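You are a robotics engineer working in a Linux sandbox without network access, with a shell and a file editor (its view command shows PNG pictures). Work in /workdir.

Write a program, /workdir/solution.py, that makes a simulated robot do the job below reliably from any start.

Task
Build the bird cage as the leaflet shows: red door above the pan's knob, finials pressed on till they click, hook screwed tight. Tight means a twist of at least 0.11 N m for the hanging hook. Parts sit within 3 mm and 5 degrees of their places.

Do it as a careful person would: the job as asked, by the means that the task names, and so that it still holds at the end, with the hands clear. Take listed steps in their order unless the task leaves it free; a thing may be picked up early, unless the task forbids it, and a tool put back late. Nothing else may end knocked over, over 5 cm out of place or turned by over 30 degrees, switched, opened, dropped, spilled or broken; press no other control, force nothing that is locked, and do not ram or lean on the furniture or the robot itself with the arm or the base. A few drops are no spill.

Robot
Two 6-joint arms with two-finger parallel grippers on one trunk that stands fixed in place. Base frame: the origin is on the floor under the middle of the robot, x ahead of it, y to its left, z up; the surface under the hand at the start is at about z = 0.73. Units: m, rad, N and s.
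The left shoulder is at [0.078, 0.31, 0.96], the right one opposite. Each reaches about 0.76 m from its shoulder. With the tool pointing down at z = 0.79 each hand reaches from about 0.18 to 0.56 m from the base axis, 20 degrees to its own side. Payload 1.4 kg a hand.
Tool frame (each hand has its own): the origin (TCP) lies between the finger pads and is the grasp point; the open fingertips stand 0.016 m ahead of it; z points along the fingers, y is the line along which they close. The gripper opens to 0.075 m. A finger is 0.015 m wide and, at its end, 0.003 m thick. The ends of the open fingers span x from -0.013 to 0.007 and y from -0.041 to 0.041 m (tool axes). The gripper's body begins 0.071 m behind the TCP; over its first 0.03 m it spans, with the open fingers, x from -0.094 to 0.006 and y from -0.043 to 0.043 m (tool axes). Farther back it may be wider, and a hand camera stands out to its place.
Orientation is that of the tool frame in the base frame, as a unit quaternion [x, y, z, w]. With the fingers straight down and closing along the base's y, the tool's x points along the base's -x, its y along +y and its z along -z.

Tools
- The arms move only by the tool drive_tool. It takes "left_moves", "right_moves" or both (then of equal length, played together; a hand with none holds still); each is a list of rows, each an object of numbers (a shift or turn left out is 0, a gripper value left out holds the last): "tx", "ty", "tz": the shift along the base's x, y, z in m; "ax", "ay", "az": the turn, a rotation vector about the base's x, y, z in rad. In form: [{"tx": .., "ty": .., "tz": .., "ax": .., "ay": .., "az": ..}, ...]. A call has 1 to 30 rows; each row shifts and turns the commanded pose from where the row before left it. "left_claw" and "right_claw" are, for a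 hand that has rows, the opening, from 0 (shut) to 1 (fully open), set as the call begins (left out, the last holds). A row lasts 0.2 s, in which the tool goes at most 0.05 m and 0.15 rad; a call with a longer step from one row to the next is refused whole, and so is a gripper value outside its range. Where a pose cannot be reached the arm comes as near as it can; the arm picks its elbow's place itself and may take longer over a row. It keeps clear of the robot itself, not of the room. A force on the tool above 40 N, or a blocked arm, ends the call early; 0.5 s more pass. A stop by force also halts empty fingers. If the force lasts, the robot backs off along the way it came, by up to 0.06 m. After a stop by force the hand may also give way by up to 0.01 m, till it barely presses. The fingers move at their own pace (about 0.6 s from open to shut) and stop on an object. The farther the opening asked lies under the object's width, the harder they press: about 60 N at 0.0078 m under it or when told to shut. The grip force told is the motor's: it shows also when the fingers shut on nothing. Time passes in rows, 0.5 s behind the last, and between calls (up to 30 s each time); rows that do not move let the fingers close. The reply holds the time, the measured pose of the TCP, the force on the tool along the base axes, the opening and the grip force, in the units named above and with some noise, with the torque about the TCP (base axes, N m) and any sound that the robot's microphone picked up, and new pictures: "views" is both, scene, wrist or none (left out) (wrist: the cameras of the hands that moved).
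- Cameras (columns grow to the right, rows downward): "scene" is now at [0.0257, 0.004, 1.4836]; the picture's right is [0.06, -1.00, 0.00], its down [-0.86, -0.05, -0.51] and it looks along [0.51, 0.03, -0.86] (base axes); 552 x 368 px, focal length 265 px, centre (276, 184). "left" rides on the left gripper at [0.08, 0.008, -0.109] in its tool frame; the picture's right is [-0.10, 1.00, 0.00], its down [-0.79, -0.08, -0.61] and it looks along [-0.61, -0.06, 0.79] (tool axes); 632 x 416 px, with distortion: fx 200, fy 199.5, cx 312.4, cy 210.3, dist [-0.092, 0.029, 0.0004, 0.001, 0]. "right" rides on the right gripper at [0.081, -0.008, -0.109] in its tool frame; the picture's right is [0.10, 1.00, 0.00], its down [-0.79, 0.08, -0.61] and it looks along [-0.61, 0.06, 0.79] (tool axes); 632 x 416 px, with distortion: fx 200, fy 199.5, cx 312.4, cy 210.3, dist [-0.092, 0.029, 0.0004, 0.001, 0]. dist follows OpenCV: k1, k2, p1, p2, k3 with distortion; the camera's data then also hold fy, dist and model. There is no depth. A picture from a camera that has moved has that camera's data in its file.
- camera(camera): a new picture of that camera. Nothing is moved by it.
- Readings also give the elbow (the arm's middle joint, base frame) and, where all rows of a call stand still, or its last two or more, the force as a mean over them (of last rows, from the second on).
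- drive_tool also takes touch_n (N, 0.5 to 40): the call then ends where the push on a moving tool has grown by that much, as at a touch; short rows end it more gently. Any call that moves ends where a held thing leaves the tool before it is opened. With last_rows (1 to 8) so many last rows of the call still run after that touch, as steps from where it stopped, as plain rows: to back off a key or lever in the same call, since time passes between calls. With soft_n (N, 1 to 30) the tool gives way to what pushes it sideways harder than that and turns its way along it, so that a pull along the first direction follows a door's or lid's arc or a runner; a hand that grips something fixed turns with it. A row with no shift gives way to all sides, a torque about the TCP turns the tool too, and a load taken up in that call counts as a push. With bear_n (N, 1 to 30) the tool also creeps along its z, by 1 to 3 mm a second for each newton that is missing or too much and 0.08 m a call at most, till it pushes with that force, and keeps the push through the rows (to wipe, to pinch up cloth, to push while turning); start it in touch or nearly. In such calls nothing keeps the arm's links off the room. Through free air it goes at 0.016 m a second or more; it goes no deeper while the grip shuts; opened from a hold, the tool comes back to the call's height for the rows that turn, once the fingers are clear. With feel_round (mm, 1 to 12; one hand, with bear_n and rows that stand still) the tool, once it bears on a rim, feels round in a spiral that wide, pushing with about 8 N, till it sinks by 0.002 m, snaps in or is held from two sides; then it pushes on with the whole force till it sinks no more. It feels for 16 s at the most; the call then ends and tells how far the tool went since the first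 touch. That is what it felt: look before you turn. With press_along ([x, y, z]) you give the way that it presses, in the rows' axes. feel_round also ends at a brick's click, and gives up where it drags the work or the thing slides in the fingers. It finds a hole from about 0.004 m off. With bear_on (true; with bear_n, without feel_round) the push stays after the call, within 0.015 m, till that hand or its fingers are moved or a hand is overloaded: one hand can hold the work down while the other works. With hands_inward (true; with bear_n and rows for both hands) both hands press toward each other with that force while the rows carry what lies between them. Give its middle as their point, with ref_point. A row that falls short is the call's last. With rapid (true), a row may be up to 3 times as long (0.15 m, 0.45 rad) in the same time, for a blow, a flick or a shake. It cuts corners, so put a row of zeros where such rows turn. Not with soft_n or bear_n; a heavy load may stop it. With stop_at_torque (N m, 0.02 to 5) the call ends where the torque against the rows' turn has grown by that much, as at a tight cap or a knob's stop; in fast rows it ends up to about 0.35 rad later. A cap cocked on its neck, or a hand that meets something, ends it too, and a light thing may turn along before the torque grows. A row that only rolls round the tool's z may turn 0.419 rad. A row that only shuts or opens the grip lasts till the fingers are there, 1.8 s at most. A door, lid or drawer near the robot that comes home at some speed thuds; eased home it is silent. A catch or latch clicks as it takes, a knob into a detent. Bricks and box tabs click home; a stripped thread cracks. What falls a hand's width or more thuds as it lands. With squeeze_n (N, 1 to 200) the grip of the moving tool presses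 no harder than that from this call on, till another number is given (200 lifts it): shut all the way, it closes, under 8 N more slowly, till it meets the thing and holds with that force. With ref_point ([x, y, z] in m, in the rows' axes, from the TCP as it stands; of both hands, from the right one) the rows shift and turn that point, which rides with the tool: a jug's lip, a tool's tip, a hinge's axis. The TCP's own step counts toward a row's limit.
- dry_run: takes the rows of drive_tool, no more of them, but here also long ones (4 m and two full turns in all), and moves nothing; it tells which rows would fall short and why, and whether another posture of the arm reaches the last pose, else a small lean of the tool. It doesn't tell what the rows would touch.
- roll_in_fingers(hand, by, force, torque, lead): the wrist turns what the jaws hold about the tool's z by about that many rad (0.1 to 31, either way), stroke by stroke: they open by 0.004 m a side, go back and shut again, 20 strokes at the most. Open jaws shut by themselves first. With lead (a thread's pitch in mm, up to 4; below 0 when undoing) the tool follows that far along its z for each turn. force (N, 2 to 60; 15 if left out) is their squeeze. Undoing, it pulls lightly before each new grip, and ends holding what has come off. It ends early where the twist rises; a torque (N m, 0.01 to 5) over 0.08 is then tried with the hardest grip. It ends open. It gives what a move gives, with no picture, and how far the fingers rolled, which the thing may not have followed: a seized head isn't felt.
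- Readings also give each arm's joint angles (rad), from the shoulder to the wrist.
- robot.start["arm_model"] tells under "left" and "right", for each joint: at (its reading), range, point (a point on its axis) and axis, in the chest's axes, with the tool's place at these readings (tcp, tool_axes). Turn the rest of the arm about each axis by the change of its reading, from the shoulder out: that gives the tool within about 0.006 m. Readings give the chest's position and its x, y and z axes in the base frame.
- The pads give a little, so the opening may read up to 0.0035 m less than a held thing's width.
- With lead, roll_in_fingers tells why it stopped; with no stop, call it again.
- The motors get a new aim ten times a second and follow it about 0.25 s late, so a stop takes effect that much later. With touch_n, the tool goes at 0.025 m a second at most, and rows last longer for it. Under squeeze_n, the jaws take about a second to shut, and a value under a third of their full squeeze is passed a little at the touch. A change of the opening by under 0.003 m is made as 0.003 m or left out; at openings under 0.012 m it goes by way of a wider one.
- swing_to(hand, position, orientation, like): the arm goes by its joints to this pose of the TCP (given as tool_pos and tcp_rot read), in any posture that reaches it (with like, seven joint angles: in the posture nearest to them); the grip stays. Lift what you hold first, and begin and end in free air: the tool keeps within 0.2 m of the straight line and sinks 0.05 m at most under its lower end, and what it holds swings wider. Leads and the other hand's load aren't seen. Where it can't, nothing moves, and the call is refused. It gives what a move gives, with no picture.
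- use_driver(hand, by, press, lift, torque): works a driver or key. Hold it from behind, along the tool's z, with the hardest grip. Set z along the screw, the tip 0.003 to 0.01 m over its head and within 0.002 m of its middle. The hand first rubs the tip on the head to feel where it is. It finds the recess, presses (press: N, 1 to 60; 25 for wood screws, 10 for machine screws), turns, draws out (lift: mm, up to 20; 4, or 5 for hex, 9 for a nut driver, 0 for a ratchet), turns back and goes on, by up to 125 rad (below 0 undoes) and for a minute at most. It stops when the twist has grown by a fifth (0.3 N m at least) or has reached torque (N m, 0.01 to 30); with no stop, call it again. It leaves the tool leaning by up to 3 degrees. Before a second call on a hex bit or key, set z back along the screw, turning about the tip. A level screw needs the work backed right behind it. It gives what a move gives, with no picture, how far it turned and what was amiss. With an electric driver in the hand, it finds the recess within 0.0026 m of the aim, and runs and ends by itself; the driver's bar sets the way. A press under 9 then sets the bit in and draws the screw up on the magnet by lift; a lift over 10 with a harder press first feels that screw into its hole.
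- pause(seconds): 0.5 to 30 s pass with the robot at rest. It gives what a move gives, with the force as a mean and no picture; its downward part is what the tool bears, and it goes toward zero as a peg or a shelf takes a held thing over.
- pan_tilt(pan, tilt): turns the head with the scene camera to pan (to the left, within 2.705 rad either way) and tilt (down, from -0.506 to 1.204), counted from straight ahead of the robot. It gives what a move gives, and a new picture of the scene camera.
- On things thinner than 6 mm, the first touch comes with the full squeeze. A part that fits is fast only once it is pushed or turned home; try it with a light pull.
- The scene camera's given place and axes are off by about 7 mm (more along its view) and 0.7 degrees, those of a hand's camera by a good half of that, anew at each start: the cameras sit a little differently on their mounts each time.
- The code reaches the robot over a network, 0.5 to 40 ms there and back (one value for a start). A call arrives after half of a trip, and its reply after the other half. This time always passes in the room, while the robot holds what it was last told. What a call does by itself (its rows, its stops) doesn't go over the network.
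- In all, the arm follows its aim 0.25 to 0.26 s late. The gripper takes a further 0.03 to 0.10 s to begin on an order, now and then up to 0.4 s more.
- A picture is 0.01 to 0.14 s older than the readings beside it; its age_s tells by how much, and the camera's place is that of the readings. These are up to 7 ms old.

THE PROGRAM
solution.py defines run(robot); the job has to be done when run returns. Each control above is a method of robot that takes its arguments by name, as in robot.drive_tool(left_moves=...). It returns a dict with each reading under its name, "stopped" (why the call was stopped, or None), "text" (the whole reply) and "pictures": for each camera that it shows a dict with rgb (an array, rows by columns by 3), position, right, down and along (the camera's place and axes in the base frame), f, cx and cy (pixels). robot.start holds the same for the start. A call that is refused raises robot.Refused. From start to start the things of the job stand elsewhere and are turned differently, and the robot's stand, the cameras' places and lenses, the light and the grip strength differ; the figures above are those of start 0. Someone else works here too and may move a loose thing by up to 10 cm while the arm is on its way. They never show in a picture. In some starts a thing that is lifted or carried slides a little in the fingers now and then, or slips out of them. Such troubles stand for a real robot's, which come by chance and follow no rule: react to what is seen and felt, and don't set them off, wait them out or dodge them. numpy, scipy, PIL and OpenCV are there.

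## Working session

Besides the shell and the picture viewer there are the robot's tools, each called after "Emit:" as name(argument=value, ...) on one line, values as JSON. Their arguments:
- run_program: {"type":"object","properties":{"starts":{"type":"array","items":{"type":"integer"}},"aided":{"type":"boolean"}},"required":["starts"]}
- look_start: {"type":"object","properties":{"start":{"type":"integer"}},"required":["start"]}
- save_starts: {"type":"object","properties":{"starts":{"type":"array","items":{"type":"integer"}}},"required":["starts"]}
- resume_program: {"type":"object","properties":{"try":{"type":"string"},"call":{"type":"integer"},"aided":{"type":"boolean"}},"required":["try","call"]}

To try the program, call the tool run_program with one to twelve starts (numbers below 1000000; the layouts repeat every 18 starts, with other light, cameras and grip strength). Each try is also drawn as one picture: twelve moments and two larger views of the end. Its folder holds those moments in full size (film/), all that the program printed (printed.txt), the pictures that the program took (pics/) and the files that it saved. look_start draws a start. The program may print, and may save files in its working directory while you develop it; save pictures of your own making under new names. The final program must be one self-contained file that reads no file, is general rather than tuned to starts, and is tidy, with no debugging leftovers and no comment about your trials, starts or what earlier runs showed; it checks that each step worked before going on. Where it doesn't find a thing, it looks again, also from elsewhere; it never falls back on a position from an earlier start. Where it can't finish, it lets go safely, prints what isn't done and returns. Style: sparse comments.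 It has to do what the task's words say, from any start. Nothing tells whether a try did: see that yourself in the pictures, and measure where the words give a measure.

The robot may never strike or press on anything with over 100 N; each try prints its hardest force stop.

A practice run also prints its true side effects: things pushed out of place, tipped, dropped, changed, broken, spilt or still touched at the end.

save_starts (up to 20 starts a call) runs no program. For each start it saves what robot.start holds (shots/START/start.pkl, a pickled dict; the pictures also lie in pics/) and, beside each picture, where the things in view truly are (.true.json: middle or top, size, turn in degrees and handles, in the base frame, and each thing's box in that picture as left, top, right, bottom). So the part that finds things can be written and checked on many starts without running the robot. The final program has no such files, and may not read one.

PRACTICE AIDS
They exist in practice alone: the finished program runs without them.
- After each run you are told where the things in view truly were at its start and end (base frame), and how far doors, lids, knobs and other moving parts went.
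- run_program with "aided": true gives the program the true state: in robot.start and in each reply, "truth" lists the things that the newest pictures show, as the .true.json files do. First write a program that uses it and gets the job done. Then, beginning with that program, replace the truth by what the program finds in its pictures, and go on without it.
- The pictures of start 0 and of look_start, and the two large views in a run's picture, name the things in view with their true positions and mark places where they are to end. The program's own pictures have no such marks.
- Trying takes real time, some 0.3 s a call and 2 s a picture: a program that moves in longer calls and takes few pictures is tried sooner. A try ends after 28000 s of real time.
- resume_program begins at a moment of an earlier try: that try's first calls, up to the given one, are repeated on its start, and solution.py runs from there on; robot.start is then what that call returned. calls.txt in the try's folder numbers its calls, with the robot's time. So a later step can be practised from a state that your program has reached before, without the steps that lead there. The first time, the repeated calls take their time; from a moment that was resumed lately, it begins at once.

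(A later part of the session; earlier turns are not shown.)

```bash
cd /workdir && cat src/j_work.py
```

```text
# ---------------------------------------------------------------- looking, taking and placing

PARKED = {'left': np.array([0.2, -0.45, 1.55, 1.0, 0, 0]), 'right': np.array([0, -0.45, 1.55, 1.0, 0, 0])}
KIT = (ROOF, BASE, GRATE, PAN, BLOCK, RACK, REST, STRIP, CUP, CUP)
CAMERA_TILT = 37.7
TABLE_AREA = np.array([(0.18, -0.66), (0.78, 0.66)])


def fence(*blocks):
    return Kind('fence', box(0, 1, 0, 1, 0, 1, ANY), np.array(blocks) / MM, 1)


def extent(things):
    return bounds(np.concatenate([apply(t.pose, t.kind.points) for t in things]))


class Worker:
    def __init__(self, robot):
        self.rig = Rig(robot)
        self.world = self.rig.world
        self.hands = {side: Hand(self.rig, side) for side in ('left', 'right')}
        self.grips, self.patterns = make_grips(), {}

    def one(self, kind):
        return self.world.of_kind(kind)[0]

    def park(self, hand):
        if np.abs(hand.arm.q - PARKED[hand.side]).max() > 0.1:
            hand.go(PARKED[hand.side])

    def park_both(self):
        for hand in self.hands.values():
            with suppress(Trouble):
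                self.park(hand)
        for hand in self.hands.values():
            self.park(hand)

    def other(self, hand):
        return self.hands['left' if hand.side == 'right' else 'right']

    def free_hands(self):
        return [hand for hand in self.hands.values() if not hand.held]

    # ---- survey

    def pattern(self, kind):
        if kind not in self.patterns:
            self.patterns[kind] = Pattern([(kind, EYE)] + [(LONG if k is DOOR else k, M) for k, M, _ in CONTENTS.get(kind, ())])
        return self.patterns[kind]

    def missing(self):
        return [kind for k, kind in enumerate(KIT) if len(self.world.of_kind(kind)) <= KIT[:k].count(kind)]

    def discover(self, pic):
        """Adds the things of the kit that this picture shows clearly."""
        world, finder = self.world, Finder(self.world, pic)
        for kind in self.missing():
            low, high = TABLE_AREA.copy()
            if kind is CUP and len(world.of_kind(BASE, ROOF)) == 2:
                high[0] = extent(world.of_kind(BASE, ROOF))[1][0] + 0.02
            score, X = finder.find(self.pattern(kind), low, high, world.things)[:2]
            if score > 0.66:
                thing = world.add(kind, world.table, EYE, np.zeros(6))
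                self.locate(thing, X, pic)
                for member, M, sd in CONTENTS.get(kind, ()):
                    world.add(member, thing, M, sd)
        world.see(pic)
        self.tell_apart(pic)

    def support(self, pic, thing):
        """How much a picture speaks for a thing as it is now taken to be, by its edges and by a panel's coloured parts."""
        world, mesh = self.world, thing.kind.mesh
        o = world.outline(pic, 2, [thing])
        if not len(o.uv):
            return 0.0
        o.scan(3)
        votes = (o.agree(np.zeros(len(o.uv))) - 0.4).sum()
        if thing.kind in (SHORT, DOOR):
            P = apply(inv(world.camera_pose(pic)) @ thing.pose, mesh.quads[mesh.stuff != CANE].reshape(-1, 3))
            xy = np.clip(P[:, :2] / np.maximum(P[:, 2:], 0.01), -1.6, 1.6)
            xy = np.stack(np.meshgrid(*(np.arange(a, b, 1.5 / pic.f[0]) for a, b in zip(xy.min(0), xy.max(0)))), -1).reshape(-1, 2)
            _, body, stuff, _ = cast(xy, world.bodies(pic))
            shown = (body == world.things.index(thing)) & (stuff != CANE) & pic.inside(pic.bend(xy))
            votes += (likeness(tones(pic.sample(pic.bend(xy[shown]))), stuff[shown]) - 0.38).sum()
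        return votes

    def undecided(self):
        return [t for t in self.world.of_kind(BASE, SHORT, LONG, DOOR) if not (t.seated or t.in_hand)]

    def readings(self):
        """Every way to name the loose panels and to turn them and the base, with its votes, the likeliest first."""
        things = self.undecided()
        kinds = Counter(t.kind for t in things)
        found = [dict(zip(things, forms)) for forms in product(*(t.votes for t in things)) if Counter(k for k, _ in forms) == kinds]
        return sorted(((sum(t.votes[reading[t]] for t in things), reading) for reading in found), key=lambda f: -f[0])

    def tell_apart(self, pic):
        """Weighs which way the base and the panels face, and which panel is which."""
        for thing in self.undecided():
            kind, local = thing.kind, thing.local
            for form in [(BASE, 0), (BASE, 180)] if kind is BASE else [(SHORT, 0), (SHORT, 180), (LONG, 0), (DOOR, 0)]:
                thing.kind, thing.local = form[0], local @ pose(rz(form[1] - thing.turned))
                thing.votes[form] = thing.votes.get(form, 0) + self.support(pic, thing)
            thing.kind, thing.local = kind, local
        for thing, (kind, yaw) in self.readings()[0][1].items():
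            self.world.reframe(thing, pose(rz(yaw - thing.turned)))
            thing.kind, thing.turned = kind, yaw

    def make_sure(self, *kinds):
        """Looks at things from closer by until it is clear what they are and which way they face."""
        for slope, hand in product((35, 20, 55), self.free_hands()):
            (best, reading), *others = self.readings()
            things = [t for t in reading if t.kind in kinds]
            log('sure', [(t.kind.name, t.turned) for t in things], min([best - votes for votes, other in others if any(other[t] != reading[t] for t in things)], default=99))
            if all(best - votes > 40 for votes, other in others if any(other[t] != reading[t] for t in things)):
                return
            points = np.concatenate([apply(t.pose, QUARTERS * t.kind.high / 2 + t.kind.high / 2 * UP) for t in things])
            self.park(self.other(hand))
            if self.view(hand, points, 0.24, slope, things[0].pose[:3, 1]):
                hand.look()
                self.tell_apart(hand.picture)

    def view(self, hand, points, distance=0.24, slope=45, facing=None, postures=()):
        """Takes a hand's camera to where it sees these points, clear of some postures of the other arm. False if it cannot."""
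        world, mount, target = self.world, self.world.cameras[hand.side].local, np.mean(points, 0)
        heading = np.degrees(np.arctan2(*(target - hand.arm.chain.foot)[1::-1]))
        costs, eyes = [], []
        for swing, steeper, below, farther in product(range(-75, 76, 15), (-15, 0, 15), (12, 24), (0, 0.05, 0.11)):
            sight = rz(heading + swing) @ ry(slope + steeper) @ (1, 0, 0)
            R = rz(heading + swing) @ ry(slope + steeper + CAMERA_TILT - below - 90) @ DOWN
            askew = abs(swing) / 100 if facing is None else 3 * (1 - abs(sight @ facing)) + abs(swing) / 300
            costs.append(askew + abs(steeper) / 50 + farther * 8)
            eyes.append(pose(R, target - (distance + farther) * sight - R @ mount[:3, 3]) @ mount)
        Q, other = hand.arm.reach(np.array(eyes) @ inv(mount)), self.other(hand).arm
        order = [k for k in np.argsort(costs) if joint_room(Q[k]) > 0.08][:120]
        space = Space(world, hand.arm, OPEN_WIDTH, alone=True)
        for q in (other.q, *postures):
            space.avoid(other, q, other.width)
            order = [k for k, gap in zip(order, space.clearance(Q[order])) if gap >= 0.035] if order else []
        bodies = [(t.kind.mesh, t.pose) for t in world.things] + other.bodies()

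        def hidden(k):
            P = apply(inv(eyes[k]), points)
            return (cast(P[:, :2] / P[:, 2:], [(mesh, inv(eyes[k]) @ M) for mesh, M in bodies])[0] < P[:, 2] - 0.03).mean()

        for k in sorted(order[:25], key=lambda k: costs[k] + 3 * hidden(k))[:3]:
            if Space(world, hand.arm, OPEN_WIDTH).path(hand.arm.q, Q[k]):
                hand.go(Q[k], width=OPEN_WIDTH)
                return True
        return False

    def scene_picture(self, pan=0.0, tilt=1.05):
        return Picture('scene', self.rig.call('pan_tilt', pan=pan, tilt=tilt)['pictures']['scene'])

    def survey(self):
        self.park_both()
        self.discover(self.scene_picture())
        for rounds, (x, y, azimuth, tilt) in enumerate(((0.34, 0.27, 5, 5), (0.34, 0.1, -30, 5), (0.3, 0.38, 15, 0), (0.44, 0.3, 0, 15))):
            if rounds > 1 and not self.missing():
                break
            for hand in self.hands.values():
                s = -hand.arm.chain.sign
                hand.travel(pose(rz(s * azimuth) @ ry(-tilt) @ DOWN, (x, s * y, TABLE_Z + (0.28 if s > 0 else 0.23))))
                hand.look()
                self.discover(hand.picture)
                if rounds:
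                    self.park(hand)
            if self.missing():
                self.discover(self.scene_picture(0.35 * (-1) ** rounds, 0.95 + 0.05 * rounds))
        if self.missing():
            raise Trouble('not found: ' + ', '.join(kind.name for kind in self.missing()))
        self.set_fences()

    def set_fences(self):
        """Nothing is known of the room beyond the kit, so the arms keep within its outline."""
        low, high = extent(self.world.things)
        self.front = low[0] + 0.01
        right = min(low[1] - 0.03, -0.39)
        near, far = extent(self.world.of_kind(BASE, ROOF))
        backs = (far[0], near[1], far[1]), (extent(self.world.of_kind(BASE, ROOF, STRIP))[1][0], near[1] - 0.08, near[1])
        self.world.fences = [
            fence((0, 1, -1, right, 0, 2)),
            fence((0, 1, high[1] + 0.04, 1, 0, TABLE_Z + 0.05), (0, 1, high[1] + 0.065, 1, 0, TABLE_Z + 0.17)),
            fence(*[(x + 0.02 + 0.3 * z, 1.2, a, b, 0, TABLE_Z + z + 0.06) for x, a, b in backs for z in np.arange(0, 0.3, 0.06)]),
            fence((high[0] + 0.15, 1.2, -1, 1, 0, 2))]

    # ---- taking and letting go

    def fetch(self, thing, targets, **options):
        """Takes a part so that it can go to one of the targets, if need be by way of the other hand or the table."""
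        grips = self.grips[thing.kind]
        if not thing.in_hand:
            self.pick_up(thing, self.first_grip(thing, targets, **options))
        for _ in range(2):
            hand = self.hands[thing.parent.side]
            self.park(self.other(hand))
            if choice := choose([hand], thing, grips, [], targets, **options):
                return choice
            held = Choice(hand, hand.choice.as_held(thing), 0, None, 0)
            relay = choose_relay([held], choices(self.other(hand), thing, grips, [], targets, enough=99, **options), thing)
            if relay is None:
                break
            self.hand_on(thing, *relay)
        self.put_back(self.hands[thing.parent.side])
        raise Trouble(f'the grip on the {thing.kind.name} does not take it to its place')

    def first_grip(self, thing, targets, **options):
        grips = self.grips[thing.kind]
        giver, taker = hands = sorted(self.hands.values(), key=lambda hand: np.linalg.norm(hand.arm.chain.foot - thing.pose[:3, 3]))
        sources = [thing.pose, moved(thing.pose, self.lift_height(thing) * UP)]
        if choice := choose(hands, thing, grips, sources, targets, **options):
            return choice
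        if thing.kind not in (PAN, ROOF):
            firsts = choices(giver, thing, grips, [], [(None, sources)], enough=99)
            if relay := choose_relay(firsts, choices(taker, thing, grips, [], targets, enough=99, **options), thing):
                return relay[0]
        self.shift_on_table(thing, sources, targets, **options)
        return self.first_grip(thing, targets, **options)

    def hand_on(self, thing, first, second, place):
        giver = first.hand
        log('relay', place[:3, 3] * 1000, yaw_of(place))
        giver.travel(place @ inv(thing.local))
        giver.look(thing)
        self.take(thing, second)
        giver.open(first.grips.opening)
        self.withdraw(first)
        self.park(giver)
        second.hand.look(thing)

    def put_back(self, hand):
        self.set_down(hand.held, hand.choice, *hand.held.home)

    def shift_on_table(self, thing, sources, targets, **options):
        """Sets a part down anew, so that a grip can take it to one of the targets."""
        grips, hands, table = self.grips[thing.kind], self.hands.values(), self.world.table
        places = []
        for x, y, yaw in product(range(-120, 121, 20), range(-120, 121, 20), range(0, 360 // (thing.kind.turns or 360), 30)):
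            X = pose(rz(yaw_of(thing.pose) + yaw), (*thing.pose[:2, 3] + (x * MM, y * MM), table.pose[2, 3] - thing.kind.low[2]))
            P = apply(X, thing.kind.points[::2])
            if thing.kind not in (POST, SHORT, LONG, DOOR) and P[:, 0].min() > self.front - 0.03:
                places.append((min(room_for(P, self.world.things, thing), 0.015) - 0.0001 * np.hypot(x, y), yaw, X))
        tried = Counter()
        for room, yaw, X in sorted(places, key=lambda p: -p[0]):
            tried[yaw] += 1
            there = [X, moved(X, grips.lift * UP)]
            if room > -0.005 and tried[yaw] <= 5 and choose(hands, thing, grips, there, targets, **options):
                choice = choose(hands, thing, grips, sources, [(X, there)])
                if choice:
                    self.pick_up(thing, choice)
                    return self.set_down(thing, choice, table, inv(table.pose) @ X)
        raise Trouble(f'no grip takes the {thing.kind.name} to its place')

    def lift_height(self, thing):
        grips = self.grips[thing.kind]
        return max(grips.lift, grips.entry + 0.03) if thing.parent is self.one(BASE) else grips.lift

    def pick_up(self, thing, choice):
        log('fit', thing.kind.name, choice.hand.side, round(choice.score, 2), 'tilt %.0f' % (180 - tilt_of(choice.pose)), choice.frame[:3, 3] * 1000, yaw_of(choice.frame))
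        hand, rise = choice.hand, self.lift_height(thing)
        clear = extent([thing])[0][2] + rise
        self.park(self.other(hand))
        self.take(thing, choice)
        hand.line(moved(hand.pose, rise * UP), step=0.008)
        hand.look(thing)
        if choice.has_slid(thing):
            if thing.kind.distance(apply(inv(thing.local), [(0, 0, 0.009)]))[0] > 0.001:
                self.put_back(hand)
                raise Trouble(f'the {thing.kind.name} has slid to the fingertips')
            hand.line(moved(hand.pose, max(clear - extent([thing])[0][2], 0) * UP), step=0.008)
            hand.look(thing)

    def take(self, thing, choice):
        hand, grips, world = choice.hand, choice.grips, self.world
        holder = [thing.parent] if thing.parent in world.things else []

        def tool(back):
            return thing.pose @ moved(choice.pose, back * choice.away)

        hand.travel(tool(0.05), width=grips.opening)
        hand.look(*holder, thing)
        self.expect(thing)
        hand.line(tool(0.02))
        hand.look(thing)
        hand.line(tool(0.012), tool(0), step=0.006)
        hand.shut(grips.squeeze)
        extra = hand.arm.width - grips.width
        if not max(-0.005, 0.001 - grips.width) < extra < (0.009 if thing.kind is BASE else 0.003):
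            hand.open(grips.opening)
            self.withdraw(choice)
            thing.astray = not thing.in_hand
            raise Trouble(f'missed the {thing.kind.name}')
        if not thing.in_hand:
            thing.home = thing.parent, thing.local
        world.attach(thing, hand.arm)
        world.shake(thing, spread(0.6, 2, 0.4, 1.5, 0.7, 3 if grips.flat else 0.7), choice.frame)
        world.tie(thing, hand.arm, inv(choice.pose), spread(99, max(0.3, extra / MM), 99, 0.4, 99, 0.3 if grips.flat else 99), choice.frame)
        hand.held, hand.choice, hand.arm.load = thing, choice, thing.kind.mass * (thing.kind is not BASE)

    @staticmethod
    def expect(thing):
        """Checks that the last picture showed a thing where it should be."""
        log('expect', thing.kind.name, thing.points, '%.2f' % thing.fit)
        least = 0.3 if thing.sought or thing.points < 40 else 0.55 if thing.kind in (BASE, PAN, ROOF) else 0.38
        if thing.points >= 15 and thing.fit < least and not thing.in_hand:
            thing.astray = True
            raise Trouble(f'the {thing.kind.name} is not where it was')

    def set_down(self, thing, choice, parent, local):
        hand, place = choice.hand, parent.pose @ local
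        hand.travel(moved(place, choice.grips.lift * UP) @ inv(thing.local))
        for x, y in ((0, 0), (0, 0), (1, 2), (-1, -2), (2, -1), (-2, 1)):
            hand.look(thing)
            place = parent.pose @ local @ at(x, y, 0)
            hand.line(*(moved(place, share * choice.grips.lift * UP) @ inv(thing.local) for share in (0.8, 0.15)), step=0.005, touch_n=5)
            hand.line(place @ inv(thing.local), step=0.004, force=-1.0 * UP)
            if (thing.pose - place)[2, 3] < 0.007:
                self.let_go(thing, choice, parent)
                return hand.look(thing)
            hand.line(moved(place, 0.8 * choice.grips.lift * UP) @ inv(thing.local), step=0.008)
        raise Trouble(f'the {thing.kind.name} cannot be set down')

    def let_go(self, thing, choice, parent):
        choice.hand.line(choice.hand.pose)
        self.world.attach(thing, parent)
        choice.hand.open(choice.grips.opening)
        self.world.shake(thing, spread(0.7, 0.7, 0.7, 0.7, 0.7, 0.7))
        self.withdraw(choice)

    @staticmethod
    def withdraw(choice):
        hand = choice.hand
        away = hand.pose[:3, :3] @ choice.pose[:3, :3].T @ choice.away
        for distance in (0.045, 0.03, 0.015):
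            with suppress(Trouble):
                return hand.line(moved(hand.pose, distance * away), step=0.01)

    # ---- after a trouble

    def notice_changes(self):
        """Someone else works here too: checks that the loose things still stand where they did."""
        pic = self.scene_picture()
        for thing in self.world.things:
            if thing.parent is self.world.table and (thing.kind not in CONTENTS or any(t.parent is thing for t in self.world.things)):
                agree = self.world.try_out(pic, thing, np.diag(spread(2, 2, 1, 0.2, 0.2, 1)))[1]
                if len(agree) > 1 and agree.mean() < 0.45:
                    log('changed?', thing.kind.name, len(agree), round(agree.mean(), 2))
                    self.find_shifted(thing, pic)

    def find_again(self, thing, pic):
        """Looks for a thing, or for its holder, around the place where it was."""
        if thing.home and thing.home[0].kind in CONTENTS and self.fell_back(thing, pic):
            return
        holders = [thing.parent] if thing.parent in self.world.things and thing.parent.kind in CONTENTS else []
        for sought in holders + [thing]:
            if self.find_shifted(sought, pic) and thing.fit > 0.4:
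                thing.astray, thing.sought = False, True
                return

    def find_shifted(self, thing, pic):
        """Looks for a thing that stands upright on the table, with all that it carries."""
        world, upright = self.world, shift(0, 0, -thing.kind.low[2])
        members = [(thing.kind, upright)] + [(t.kind, upright @ inv(thing.pose) @ t.pose) for t in world.things if t is not thing and t.rides_on(thing)]
        place, yaws = thing.pose[:2, 3], yaw_of(thing.pose) + np.arange(-60, 61, 10)
        others = [t for t in world.things if not t.rides_on(thing)]
        score, X = Finder(world, pic).find(Pattern(members), place - 0.13, place + 0.13, others, yaws)[:2]
        log('find again', thing.kind.name, pic.camera, round(score, 2), None if X is None else (X[:3, 3] * 1000, yaw_of(X)))
        if score > 0.66:
            self.locate(thing, X @ upright, pic)
            world.see(pic)
        return score > 0.66

    def fell_back(self, thing, pic):
        """Whether a part that slipped out stands in its holder again."""
        holder, local = thing.home
        if holder.kind in (RACK, REST):
            return self.guess(pic, thing, holder, [local @ at(x, 0, 0) for x in range(-30, 31, 15)], spread(8, 1.5, 0.5, 2, 0.5, 1))
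        return self.guess(pic, thing, holder, [local], spread(2, 2, 0.5, 1, 1, 5))

    def guess(self, pic, thing, parent, places, sd):
        """Tries a thing at some places on a parent, and takes the best if the picture bears it out."""
        world, before, found = self.world, (thing.parent, thing.local), []
        for place in places:
            thing.parent, thing.local = parent, place
            _, agree, step = world.try_out(pic, thing, np.diag(sd))
            found.append((agree.mean(), place @ twist(step)))
        share, local = max(found, key=lambda f: f[0])
        log('guess', thing.kind.name, pic.camera, round(share, 2), mmdeg(untwist(inv(places[0]) @ local)))
        if share < 0.6:
            thing.parent, thing.local = before
            return False
        world.put(thing, parent, local, sd / 2)
        world.see(pic)
        thing.astray = False
        return True

    def locate(self, thing, X, pic):
        world, camera = self.world, self.world.cameras[pic.camera]
        world.put(thing, world.table, inv(world.table.pose) @ X, spread(30, 30, 0.2, 0.1, 0.1, 6 * (thing.kind.turns > 0)))
        world.tie(thing, camera, inv(camera.pose) @ X, spread(3, 3, 3, 2, 2, 2))

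    def draw_out(self, hand):
        """Lifts a held part straight up until it is clear of everything."""
        thing = hand.held
        P = apply(thing.pose, thing.kind.points)
        rise = next((h for h in np.arange(0, 0.2, 0.01) if room_for(P + h * UP, self.world.things, thing) > 0.012), 0.2)
        if rise:
            hand.line(moved(hand.pose, rise * UP), step=0.006)

    def recover(self):
        """Takes the hands out of the way and looks for whatever has gone astray."""
        for hand in self.hands.values():
            if hand.held and hand.held.kind not in (BASE, PAN):
                with suppress(Trouble):
                    self.draw_out(hand)
        self.park_both()
        for thing in [t for t in self.world.things if t.astray]:
            hands = sorted(self.free_hands(), key=lambda h: np.linalg.norm(h.arm.chain.foot - thing.pose[:3, 3]))
            spot = np.r_[thing.pose[:2, 3], TABLE_Z]
            for hand, slope in [(None, 0)] + [(hand, slope) for slope in (65, 45) for hand in hands]:
                if hand is None:
                    pic = self.scene_picture()
                    self.world.see(pic)
                elif self.view(hand, spot + 0.05 * QUARTERS, 0.3, slope):
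                    hand.look()
                    pic = hand.picture
                else:
                    continue
                self.find_again(thing, pic)
                if hand:
                    self.park(hand)
                if not thing.astray:
                    break
            else:
                raise Trouble(f'the {thing.kind.name} is nowhere to be seen')
```

```bash
cd /workdir && cat src/k_job.py | head -330
```

```text
# ---------------------------------------------------------------- the job

CORNERS = [(x, y) for y in (70, -70) for x in (90, -90)]
PAN_SEAT = at(0, -12.2, 8.2)
BOSS_TOP, STUD_TOP, PITCH = 46.8, 57.8, 1.0
TIGHT = 0.25
HEADINGS = np.array([pose(rz(a)) for a in range(0, 360, 5)])
SEATS = {
    GRATE: [at(0, 0, 38)],
    CUP: [at(40 * s, 0, 45) for s in SIGNS],
    POST: [at(x, y, 14.2) for x, y in CORNERS],
    SHORT: [at(90 * s, 0, 45.8, 90 * s) for s in SIGNS],
    PERCH: [at(0, 28 * s, 137.1) for s in (1, -1)],
    LONG: [at(0, 70, 45.8)],
    DOOR: [at(0, -70, 45.8)],
    ROOF: [at(0, 0, 186.8)],
    FINIAL: [at(x, y, 195) for x, y in CORNERS],
    HOOK: [at(0, 0, 233.6)],
}


class WayIn:
    """How a part is led into its opening, one corner first. Sizes in mm, angles in degrees."""

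    def __init__(self, corner, depth, lean=(0, 0), back=(0, 0), dip=2, above=5):
        self.corners = QUARTERS * np.r_[corner, 0] * MM
        self.lean, self.back = np.radians(np.r_[lean, 0]), np.r_[back, 0] * MM
        self.depth, self.dip, self.above = np.multiply((depth, dip, above), MM)

    def pose(self, corner, height, back, lean):
        """The part in the frame of its seat."""
        side = np.sign(corner)
        return pose(rot(lean * np.cross(UP, side * self.lean)), corner - back * side * self.back + (self.depth + height) * UP) @ shift(*-corner)


WAYS_IN = {
    GRATE: WayIn((76.2, 58.2), 7.8, (2.5, 3), (2, 2), 3),
    CUP: WayIn((11, 11), 9, (8.5, 8.5), (1.2, 1.2), 3),
    POST: WayIn((5.9, 5.9), 31.6, (9, 9), (2, 2), 2),
    SHORT: WayIn((63.5, 2.9), 139.7, (1.5, 10), (1, 1.5), 2),
    LONG: WayIn((83.5, 2.9), 139.7, (1.2, 10), (1, 1.5), 2),
    DOOR: WayIn((83.5, 2.9), 139.7, (1.2, 10), (1, 1.5), 2),
    ROOF: WayIn((90, 70), 20.4),
    FINIAL: WayIn((1, 1), 12.2),
}


def level(M):
    return pose(rz(yaw_of(M)), M[:3, 3])


def pan_drawn(out, up=0):
    return at(0, -out, up) @ PAN_SEAT


class Job(Worker):
    onlooker = None

    # ---- base and pan

    def pickups(self):
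        """For the parts that are taken from beside the standing cage: balls that cover the hand at each good grip."""
        found = []
        for thing in self.world.of_kind(PERCH, ROOF):
            grips = self.grips[thing.kind]
            balls, sources = hand_balls(grips.opening), [(None, [thing.pose, moved(thing.pose, grips.lift * UP)])]
            tools = [[thing.pose @ moved(c.pose, d * c.away) for d in (0, 0.05)]
                     for hand in self.hands.values() for c in choices(hand, thing, grips, [], sources, enough=8)]
            if tools:
                found.append((np.array([[apply(T, balls[:, :3]) for T in pair] for pair in tools]), balls[:, 3]))
        return found

    def panel_heading(self):
        """1 or -1: which way along a short panel the left hand points when it takes it from the rack."""
        panel = self.one(SHORT).pose
        return np.sign(panel[:3, 0] @ (panel[:3, 3] - self.hands['left'].arm.chain.foot))

    def ease_of_work(self, B, pickups):
        """Roughly how far the joints stay from their limits, and the hands from the cage, while it is built at B."""
        left, right = (self.hands[side].arm for side in ('left', 'right'))
        toward = self.grips[SHORT].frames[:, 0, 0] * self.panel_heading()

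        def rooms(arm, kind, seats, G):
            T = np.array([B @ seat @ G for seat in seats])
            return np.minimum(*(joint_room(arm.reach(moved(T, h * UP))) for h in (0, self.grips[kind].entry + 0.025)))

        def room(arm, kind, seats, usable=...):
            return rooms(arm, kind, seats, self.grips[kind].poses[usable]).max()

        found = [room(left, POST, [seat]) for seat in SEATS[POST]] + [room(left, k, SEATS[k]) for k in (LONG, DOOR)]
        found += [room(right, FINIAL, [seat]) for seat in SEATS[FINIAL]] + [room(right, ROOF, SEATS[ROOF])]
        found += [max(min(room(left, SHORT, [a], toward > 0), room(right, SHORT, [b], toward < 0)) for a, b in (SEATS[SHORT], SEATS[SHORT][::-1]))]
        swings = [rooms(arm, HOOK, SEATS[HOOK][0] @ HEADINGS[::2], self.grips[HOOK].poses[:3]) for arm in (right, left)]
        found += [0.15 + max(np.minimum(swing, np.roll(swing, span, 0)).max() for swing in swings[:hands]) for hands, span in ((1, 8), (2, 13))]
        for P, radii in pickups:
            gaps = CAGE.distance(apply(inv(B), P.reshape(-1, 3))).reshape(P.shape[:-1]) - radii
            found.append(0.1 + 30 * min(gaps.min((1, 2)).max(), 0.02))
        return min(found) + 0.3 * np.mean(np.minimum(found, 0.4))

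    def panel_score(self, B):
        """Score of the worst grip that the panels would need with the base at B and the posts in it."""
        base, posts = self.one(BASE), self.world.of_kind(POST)
        left, right = self.hands.values()
        kept = [(t, t.parent, t.local) for t in [base] + posts]
        base.parent, base.local = None, B
        for post, seat in zip(posts, SEATS[POST]):
            post.parent, post.local = base, seat

        def score(kind, seat):
            panel, grips, targets = self.one(kind), self.grips[kind], self.targets(kind, seat, B)
            direct = choose([left], panel, grips, [panel.pose, moved(panel.pose, grips.lift * UP)], targets, enough=8)
            if direct and direct.score > 0.05:
                return direct.score
            relayed = choose([right], panel, grips, [], targets, enough=8)
            return max(direct.score if direct else -1, relayed.score - 0.05 if relayed else -1)

        worst = min(score(kind, seat) for kind in (SHORT, LONG, DOOR) for seat in SEATS[kind])
        for thing, parent, local in kept:
            thing.parent, thing.local = parent, local
        return worst

    def slide_base(self, route):
        """Grips a wall of the base and slides it over the table, as far along a route as one grip allows."""
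        base, world = self.one(BASE), self.world
        for count in range(len(route), 0, -1):
            if choice := choose(self.free_hands(), base, self.grips[BASE], [base.pose], [(None, route[:count][::-1])]):
                break
        else:
            raise Trouble('no hand can slide the base')
        hand = choice.hand
        self.park(self.other(hand))
        self.take(base, choice)
        try:
            for X in route[:count] + route[count - 1:count]:
                hand.line(X @ inv(level(base.pose)) @ hand.aimed, step=0.008, force=0 * UP)
                world.shake(base, spread(1, 1, 0.5, 0.7, 0.7, 1.5), choice.frame)
                world.tie(base, world.table, inv(world.table.pose) @ level(base.pose), spread(99, 99, 99, 0.2, 0.2, 99))
                hand.look(base)
                log('slid', mmdeg(untwist(inv(X) @ base.pose)), hand.force)
                if np.linalg.norm((hand.aimed - hand.pose)[:3, 3]) > 0.03:
                    raise Trouble('the base is stuck')
        finally:
            hand.line(hand.pose, force=0 * UP)
            place = level(inv(world.table.pose) @ base.pose)
            world.put(base, world.table, moved(place, -place[2, 3] * UP), spread(3, 3, 0.2, 0.1, 0.1, 2))
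            hand.open(choice.grips.opening)
            self.withdraw(choice)
        hand.look(*(t for t in world.things if t.rides_on(base)))
        self.expect(base)

    def pan_has_way(self, B, floor):
        """Whether the pan could be slid into a base that stands at B."""
        poses = np.array([B @ pan_drawn(out) for out in (34, 95, 158)])
        reach = max(joint_room(hand.arm.reach(poses[:, None] @ self.grips[PAN].poses)).min(0).max() for hand in self.hands.values())
        return reach > 0.12 and floor.room(np.concatenate([apply(X, PAN.points) for X in poses])) > 0.006

    def turn_base(self):
        """Makes the base's slot face free table."""
        base = self.one(BASE)
        for _ in range(5):
            lane, floor = Floor(self.world, base, self.front, [self.one(PAN)]), Floor(self.world, base, self.front)
            if abs(wrap(yaw_of(base.pose) + 90)) < 20 and self.pan_has_way(base.pose, lane):
                return
            nodes = (node for _, node in floor.explore() if floor.nodes[node, 3] == 270 and self.pan_has_way(floor.pose(node), lane))
            node = next(nodes, None)
            if node is None:
                break
            self.slide_base(floor.route(node))
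        raise Trouble('there is no room to slide the pan in')

    def bring_base_near(self):
        """Slides the base to where both hands can work on it. If the grate lies in the way, one hand takes it early."""
        self.make_sure(SHORT)
        base, grate, pickups = self.one(BASE), self.one(GRATE), self.pickups()

        @cache
        def rough(x, y, yaw):
            return self.ease_of_work(pose(rz(yaw), (x, y, TABLE_Z)), pickups)

        @cache
        def ease(x, y, yaw):
            return rough(x, y, yaw) + min(self.panel_score(pose(rz(yaw), (x, y, TABLE_Z))) - 0.1, 0)

        def best(*ignored):
            floor, found = Floor(self.world, base, self.front, ignored), (-9, 0)
            places = [(2e-5 * effort, node, tuple(floor.nodes[node, [0, 1, 3]])) for effort, node in floor.explore()]
            places = [(rough(*p) - cost, cost, node, p) for cost, node, p in places if p[0] < 0.48 and abs(p[1]) < 0.13 and abs(p[2] - 270) < 20]
            for bound, cost, node, place in sorted(places, reverse=True)[:120]:
                if bound > found[0]:
                    found = max(found, (ease(*place) - cost, node))
            return *found, floor

        for _ in range(5):
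            (gain, node, floor), (more, other, wider) = best(), best(grate)
            now = ease(*base.pose[:2, 3], yaw_of(base.pose))
            log('work pose', floor.nodes[node] * 1000, round(gain, 2), round(more, 2), round(now, 2))
            if more > gain + 0.08 and gain < 0.4:
                self.park(self.fetch(grate, self.targets(GRATE, SEATS[GRATE][0], wider.pose(other))).hand)
            elif gain > now + 0.06:
                self.slide_base(floor.route(node))
            else:
                break
        if ease(*base.pose[:2, 3], yaw_of(base.pose)) < -0.3:
            raise Trouble('the base cannot be brought within reach')

    def fit_pan(self):
        base, pan = self.one(BASE), self.one(PAN)
        if not pan.in_hand:
            self.make_sure(BASE)
            self.turn_base()
        choice = self.fetch(pan, [(PAN_SEAT, [base.pose @ pan_drawn(*p) for p in ((34, 1), (95, 2), (158, 2), (158, 30))])])
        hand = choice.hand

        def tool(out, up):
            return base.pose @ pan_drawn(out, up) @ inv(pan.local)

        def goes_in(out, up):
            """The base slides under a few newtons, so a pan that catches shows only by lagging behind."""
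            hand.line(tool(out, up), step=0.005, touch_n=6, trust=0)
            lag = (tool(out, up) - hand.pose)[:3, 3] @ base.pose[:3, 1]
            if lag > 0.005:
                self.world.shake(base, spread(1, 10, 0, 0, 0, 1))
            hand.look(pan, base)
            log('pan off', mmdeg(self.off_seat(pan, pan_drawn(out))), 'lag %.1f' % (lag * 1000), base.fit)
            return self.off_seat(pan, pan_drawn(out))[1] > -0.007

        hand.travel(tool(158, 30))
        for up in (1.8, 2.8, 0.8, 1.8):
            hand.look(pan, base)
            self.expect(base)
            for out in (154, 150, 147, 144):
                hand.line(tool(out, up), trust=0.7)
                hand.look(pan, base)
                log('nose', (apply(inv(base.pose) @ pan.pose, [(-.074, .069, 0), (.074, .069, 0)]) * 1000 - (0, 0, 8.2)).ravel())
            if all(goes_in(*stage) for stage in ((126, up), (98, 1.5), (66, 1), (34, 1))):
                self.let_go(pan, choice, base)
                return hand.look(base, pan)
            hand.line(tool(158, 2), step=0.006)
        raise Trouble('the pan does not go into its slot')

    def push_pan(self):
        """Pushes the pan home by its knob with shut fingers."""
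        base, pan, world = self.one(BASE), self.one(PAN), self.world
        poke = Grips(PAN, [((0, -106, 10), range(0, 360, 15))], (0, 15, 30, 45), 15, 6, 0, 0, 0, gap=0)
        choice = choose(self.free_hands(), pan, poke, [pan.pose], [(None, [base.pose @ pan_drawn(-10)])])
        if choice is None:
            raise Trouble("no hand reaches the pan's knob")
        hand = choice.hand
        self.park(self.other(hand))
        hand.travel(pan.pose @ moved(choice.pose, 0.04 * choice.away), width=0)
        hand.look(base, pan)
        hand.line(pan.pose @ choice.pose, step=0.008)
        gap = PAN.distance(apply(inv(pan.pose) @ hand.pose, hand_balls(0)[:, :3])).min()
        inward = base.pose[:3, 1]
        hand.line(moved(hand.pose, (gap - self.off_seat(pan, PAN_SEAT)[1] + 0.004) * inward), step=0.004, touch_n=6)
        world.shake(base, spread(2, 3, 0, 0, 0, 1))
        world.put(pan, base, PAN_SEAT, spread(1, 4, 0.3, 0.2, 0.2, 0.7))
        hand.line(moved(hand.pose, -0.01 * inward), moved(hand.pose, 0.05 * UP - 0.025 * inward))
        hand.look(base, pan)
        self.expect(base)
        if pan.fit < 0.5:
            self.guess(hand.picture, pan, base, [pan_drawn(out) for out in range(0, 45, 8)], spread(1, 4, 0.3, 0.2, 0.2, 0.7))
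        log('pan off', mmdeg(self.off_seat(pan, PAN_SEAT)), mmdeg(world.doubt(pan, base)))
        if pan.fit < 0.3 or self.off_seat(pan, PAN_SEAT)[1] < -0.002:
            raise Trouble('the pan is not home')
        pan.seated = base.seated = True

    # ---- parts that go in from above

    def off_seat(self, thing, seat):
        """Shift and turn of a part from its seat, in the axes of the base."""
        M = inv(self.one(BASE).pose) @ thing.pose
        return np.r_[M[:3, 3] - seat[:3, 3], rotvec(M[:3, :3] @ seat[:3, :3].T)]

    def look(self, hand, thing):
        for eye in (hand, self.onlooker):
            if eye:
                eye.look(self.one(BASE), thing)

    @staticmethod
    def targets(kind, seat, B):
        depth = WAYS_IN[kind].depth
        return [(seat @ turn, [moved(B @ seat @ turn, h * UP) for h in (depth / 30, depth / 2, depth + 0.03)]) for turn in kind.symmetries()]

    def fit(self, thing, seat):
        base, way = self.one(BASE), WAYS_IN[thing.kind]
        targets = self.targets(thing.kind, seat, base.pose)

        def tool(height):
            return base.pose @ shift(0, 0, height) @ seat @ inv(thing.local)

        for _ in range(3):
            self.onlooker = None
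            choice = self.fetch(thing, targets, push=30 * (thing.kind is FINIAL))
            hand, seat = choice.hand, choice.seat
            hand.travel(tool(way.depth + 0.03))
            self.look(hand, thing)
            if thing.kind in (SHORT, LONG, DOOR):
                self.call_onlooker(thing, choice)
            if not choice.has_slid(thing):
                break
        checkpoint(self, 'hover')
        for corner in (self.corners(thing, choice) * 6)[:6]:
            for near in (0.003, min(0.6 * way.depth, 0.012)) * self.lean_in(thing, choice, corner):
                hand.line(tool(0), step=0.005, force=-1.0 * UP, touch_n=5)
                self.look(hand, thing)
                log('down', mmdeg(self.off_seat(thing, seat)))
                if self.press(thing, choice) if thing.kind is FINIAL else self.off_seat(thing, seat)[2] < near:
                    return self.release(thing, choice, seat)
            hand.line(tool(way.depth + 0.008), step=0.005)
        raise Trouble(f'the {thing.kind.name} does not go in')

    def call_onlooker(self, thing, choice):
        """A hand sees its own panel only edge-on, so the other hand's camera watches the grooves."""
        hand, onlooker, way = choice.hand, self.other(choice.hand), WAYS_IN[thing.kind]
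        seat = self.one(BASE).pose @ choice.seat
        poses = [seat @ way.pose(corner, h, 0, lean) for corner in way.corners[:2] for h, lean in ((0, 1), (-way.depth, 0))]
        postures = [q for q in hand.arm.reach(np.array(poses) @ inv(thing.local)) if joint_room(q) > 0]
        if self.view(onlooker, apply(seat, way.corners + (way.depth + 0.01) * UP), 0.21, 20, seat[:3, 1], postures):
            self.onlooker = onlooker
            onlooker.look(thing, self.one(BASE))

    def corners(self, thing, choice):
        """Corners of a part that it can be led in with, the easiest first."""
        way, hand, base = WAYS_IN[thing.kind], choice.hand, self.one(BASE)
        space, found = Space(self.world, hand.arm, choice.grips.opening, [thing], NO_POINTS), []
        for corner in way.corners:
            Q = hand.arm.reach(np.array([base.pose @ choice.seat @ way.pose(corner, h, 0, 1) @ inv(thing.local) for h in (0.01, -0.004)]))
```

```bash
cd /workdir && sed -n 331,600p src/k_job.py
```

```text
            if joint_room(Q).min() > 0.03:
                found.append((min(joint_room(Q).min(), 0.2) + 20 * min(space.clearance(Q).min(), 0.008), corner))
        return [corner for _, corner in sorted(found, key=lambda f: -f[0])]

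    def lean_in(self, thing, choice, corner):
        """Dips one corner of the part into the opening, slides it to the wall and sets the part upright."""
        base, hand, way = self.one(BASE), choice.hand, WAYS_IN[thing.kind]

        def tool(*state):
            return base.pose @ choice.seat @ way.pose(corner, *state) @ inv(thing.local)

        def lean_on(down, sideways, *states):
            force = (base.pose @ choice.seat)[:3, :3] @ unit(np.sign(corner) * way.back) * sideways - down * UP
            hand.line(*(tool(*state) for state in states), step=0.003, force=force, point=apply(thing.local, corner * (corner[0] < 0.05, 1, 1)))

        def tell(tag):
            M = inv(choice.seat) @ inv(base.pose) @ thing.pose
            p = (apply(M, corner) - corner - way.depth * UP) * 1000 * (np.sign(corner) + UP)
            log('  ', tag, p, np.degrees(rotvec(M[:3, :3])), hand.force)

        hand.line(tool(way.above, 1, 1), step=0.008)
        self.look(hand, thing)
        tell('hover %s' % np.sign(corner[:2]))
        lean_on(0.5, 0, (0.002, 1, 1), (-way.dip, 1, 1))
        tell('dip')
        if way.lean.any():
            lean_on(0.9, 0.7, (-way.dip, 0, 1))
            tell('slid')
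            lean_on(1.6, 0.3, *[(-way.dip - 0.004 * t, 0, 1 - t) for t in (1 / 3, 2 / 3, 1)])
            tell('up')
        lean_on(1, 0, (-way.dip - 0.004, 0, 0))
        self.look(hand, thing)
        tell('seen')
        lowest = inv(choice.seat) @ inv(base.pose) @ thing.pose
        return bool(apply(lowest, way.corners)[:, 2].max() < way.depth - 0.002)

    def press(self, thing, choice):
        """Pushes a finial down harder and harder; True once it is heard to snap on."""
        hand = choice.hand
        self.rig.heard, T = '', hand.pose
        for push in range(8, 33, 4):
            hand.line(T, force=-push * UP)
            if snapped := re.search('heard:.*(snap|click)', self.rig.heard):
                break
        hand.line(T, force=0 * UP)
        log('  pressed', push, bool(snapped), mmdeg(self.off_seat(thing, choice.seat)))
        return bool(snapped)

    def release(self, thing, choice, seat):
        base = self.one(BASE)
        self.let_go(thing, choice, base)
        self.look(choice.hand, thing)
        off = self.off_seat(thing, seat)
        log('seated', thing.kind.name, mmdeg(off), mmdeg(self.world.doubt(thing, base)))
        if thing.kind is not FINIAL:
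            self.expect(thing)
            if (np.abs(off) > spread(5, 5, 4, 5, 5, 5 if thing.kind.turns else 180)).any():
                raise Trouble(f'the {thing.kind.name} does not sit right')
        self.world.tie(thing, base, seat, spread(0.8, 0.8, 0.8, 0.7, 0.7, 1))
        thing.seated = True

    def fit_perch(self, thing, seat):
        """A perch is lowered past the top rails at an angle, then turned square over its cradles."""
        base = self.one(BASE)
        ways = [[shift(0, 0, h) @ seat for h in (0, 0.018)] + [at(0, 0, z, yaw) for z in (156, 185, 230)] for yaw in (-20, 20)]
        choice = self.fetch(thing, [([X @ turn for X in way], [base.pose @ X @ turn for X in way]) for way in ways for turn in PERCH.symmetries()])
        hand, way = choice.hand, choice.seat

        def tool(X):
            return base.pose @ X @ inv(thing.local)

        hand.travel(tool(way[4]))
        hand.look(thing, base)
        for _ in range(3):
            for X in (shift(0, 0, 0.012) @ way[3], way[2], way[1]):
                hand.line(tool(X), step=0.005, touch_n=5)
                hand.look(thing, base)
                log('perch', mmdeg(self.off_seat(thing, X)))
            hand.line(tool(way[0]), step=0.004, force=-0.7 * UP)
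            hand.look(thing, base)
            off = self.off_seat(thing, way[0])
            log('down', mmdeg(off))
            if off[2] + 0.08 * abs(off[4]) < 0.004:
                return self.release(thing, choice, way[0])
            hand.line(*map(tool, way[1:]), step=0.005)
        raise Trouble('the perch does not drop into its cradles')

    # ---- the hook

    def fit_hook(self, thing, seat):
        if thing.parent is not self.one(ROOF):
            self.start_thread(thing, seat)
        self.screw_down(thing)
        thing.seated = True

    def start_thread(self, thing, seat):
        """Sets the nut on the stud and turns it under a light push until it has sunk onto the thread."""
        base, roof = self.one(BASE), self.one(ROOF)
        targets = [(X, [base.pose @ X @ at(0, 0, h, yaw) for h, yaw in ((0, 0), (30, 0), (0, -40), (0, -80))])
                   for X in seat @ at(0, 0, 11) @ HEADINGS[::3]]
        choice = self.fetch(thing, targets)
        hand, yaw = choice.hand, yaw_of(inv(roof.pose) @ base.pose @ choice.seat)

        def tool(height, turn):
            return roof.pose @ at(0, 0, height, yaw - turn) @ inv(thing.local)

        hand.travel(tool(STUD_TOP + 30, 0))
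        hand.look(thing, roof)
        checkpoint(self, 'hover')
        for _ in range(5):
            hand.line(tool(STUD_TOP + 5, 0), step=0.008)
            hand.look(thing, roof)
            hand.line(tool(STUD_TOP - 1, 0), step=0.003, force=-1.0 * UP)
            hand.line(*(tool(STUD_TOP - 3, turn) for turn in (20, 40, 60, 40, 20, 0, 20, 40, 60, 80)), force=-1.5 * UP)
            hand.look(thing, roof)
            M = inv(roof.pose) @ thing.pose
            log('thread', M[:3, 3] * 1000)
            if M[2, 3] < (STUD_TOP - 2) * MM and np.linalg.norm(M[:2, 3]) < 0.004:
                hand.line(hand.pose, force=0 * UP)
                self.world.put(thing, roof, at(0, 0, M[2, 3] / MM, yaw_of(M)), spread(0.2, 0.2, 0.7, 0.2, 0.2, 3))
                hand.open(choice.grips.opening)
                return self.withdraw(choice)
            hand.line(*(tool(STUD_TOP + 5, turn) for turn in (80, 40)))
        raise Trouble('the hook does not go onto its stud')

    def widest_swing(self, thing):
        """The hand and the grip that can turn the hook farthest in one stroke, and the headings that they reach."""
        grips, found = self.grips[HOOK], []
        for hand, index in product(self.hands.values(), range(3)):
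            axis = self.one(ROOF).pose @ shift(0, 0, thing.local[2, 3])
            reached = np.tile(joint_room(hand.arm.reach(axis @ HEADINGS @ grips.poses[index])) > 0.08, 2)
            first = np.argmax(reached[1:] & ~reached[:-1]) + 1
            headings = 5 * (first + np.arange(min(np.argmin(reached[first:]), 34)))
            found.append((len(headings), Choice(hand, grips, index, None, 0), headings))
        _, choice, headings = max(found, key=lambda f: f[0])
        if len(headings) < 25:
            raise Trouble('no hand has room to turn the hook')
        return choice, headings

    def screw_down(self, thing):
        """Turns the nut in strokes, taking it each time with its ring along the fingers, until it is tight."""
        roof, world, (choice, headings) = self.one(ROOF), self.world, self.widest_swing(thing)
        hand, middle = choice.hand, np.median(headings)

        def tool(heading):
            return roof.pose @ at(0, 0, thing.local[2, 3] / MM, heading) @ choice.pose

        def heading():
            return middle + wrap(yaw_of(inv(roof.pose) @ hand.pose @ inv(choice.pose)) - middle)

        def arc(end):
            return [tool(a) for a in np.linspace(heading(), end, 8)[1:]]

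        def along_ring(within):
            return headings[np.abs(wrap(headings - yaw_of(thing.local), 180)) < within]

        self.park(self.other(hand))
        away = rz(yaw_of(roof.pose) + middle) @ choice.away
        hand.travel(moved(tool(middle), 0.06 * away), width=choice.grips.opening)
        for back in (0.025, 0):
            hand.look(roof)
            hand.line(moved(tool(middle), back * away), step=0.008)
        snug = False
        for _ in range(60):
            hand.look(roof)
            log('screw', thing.local[:3, 3] * 1000, round(yaw_of(thing.local)), thing.fit, snug)
            if thing.fit < 0.3:
                thing.astray = True
                raise Trouble('the hook has come off its stud')
            hand.line(*arc(along_ring(33)[-1]), turn=0.13)
            hand.shut(200 if snug else 20)
            start, twist = heading(), 0.0
            if snug:
                for k, end in enumerate(np.arange(start - 2, max(start - 32, headings[0]), -2)):
                    hand.line(tool(end), force=0 * UP)
                    twist = hand.torque[2]
                    log('  twist', k, twist)
                    if twist > TIGHT or (k > 3 and twist < 0.05):
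                        break
                snug = twist >= 0.05
            else:
                push = 1.5 if thing.local[2, 3] > (STUD_TOP - 5) * MM else 0
                snug = not hand.line(*arc(headings[0]), turn=0.1, force=-push * UP, stop_at_torque=0.11)
            hand.line(hand.pose, force=0 * UP)
            turned = start - heading()
            thing.local = thing.local @ at(0, 0, -PITCH * turned / 360, -turned)
            world.shake(thing, spread(0, 0, 0.2, 0, 0, 8))
            hand.open(choice.grips.opening)
            if twist > TIGHT:
                hand.look(roof)
                log('tight', thing.local[:3, 3] * 1000, twist)
                self.withdraw(choice)
                if thing.local[2, 3] < (BOSS_TOP + 2) * MM:
                    return
                raise Trouble('the hook binds before it is down')
        raise Trouble('the hook does not get tight')

    # ---- the whole job

    def fit_next(self, kind, seat):
        """Fits the part of this kind that is already in hand, else the loose one nearest to the middle."""
        self.onlooker = None
        if kind is LONG:
            self.make_sure(kind)
        loose = [t for t in self.world.of_kind(kind) if not t.seated]
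        thing = min(loose, key=lambda t: (t.home is None, abs(t.pose[1, 3])))
        {PERCH: self.fit_perch, HOOK: self.fit_hook}.get(kind, self.fit)(thing, seat)

    def steps(self):
        yield 'finding the kit', self.survey
        yield 'the pan', self.fit_pan
        yield 'pushing the pan home', self.push_pan
        yield 'bringing the base within reach', self.bring_base_near
        yield 'the pan, which creeps as the base slides', self.push_pan
        for kind, seats in SEATS.items():
            for k, seat in enumerate(seats):
                yield f'{kind.name} {k + 1} of {len(seats)}', partial(self.fit_next, kind, seat)

    def attempt(self, step):
        self.world.berth = 0.0
        for tries_left in range(4, -1, -1):
            try:
                if tries_left < 4:
                    self.recover()
                if self.world.fences:
                    self.notice_changes()
                return step()
            except Trouble as trouble:
                log('TROUBLE', trouble)
                checkpoint(self, 'trouble')
                if not tries_left:
                    raise

    def give_up(self):
        """Puts back what the hands hold and takes them clear."""
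        for hand in self.hands.values():
            with suppress(Trouble):
                if hand.held:
                    self.put_back(hand)
            with suppress(Trouble):
                if hand.held:
                    hand.line(moved(hand.pose, (TABLE_Z - hand.held.pose[2, 3]) * UP), step=0.005, touch_n=3)
            with suppress(Trouble):
                hand.open(OPEN_WIDTH)
                self.park(hand)


def run(robot):
    job = Job(robot)
    steps = list(job.steps())
    for k, (_, step) in enumerate(steps):
        try:
            job.attempt(step)
        except Trouble as trouble:
            job.give_up()
            print(f'Stopped: {trouble}. Not done: ' + ', '.join(name for name, _ in steps[k:]))
            return
    print('The bird cage is built.')
```

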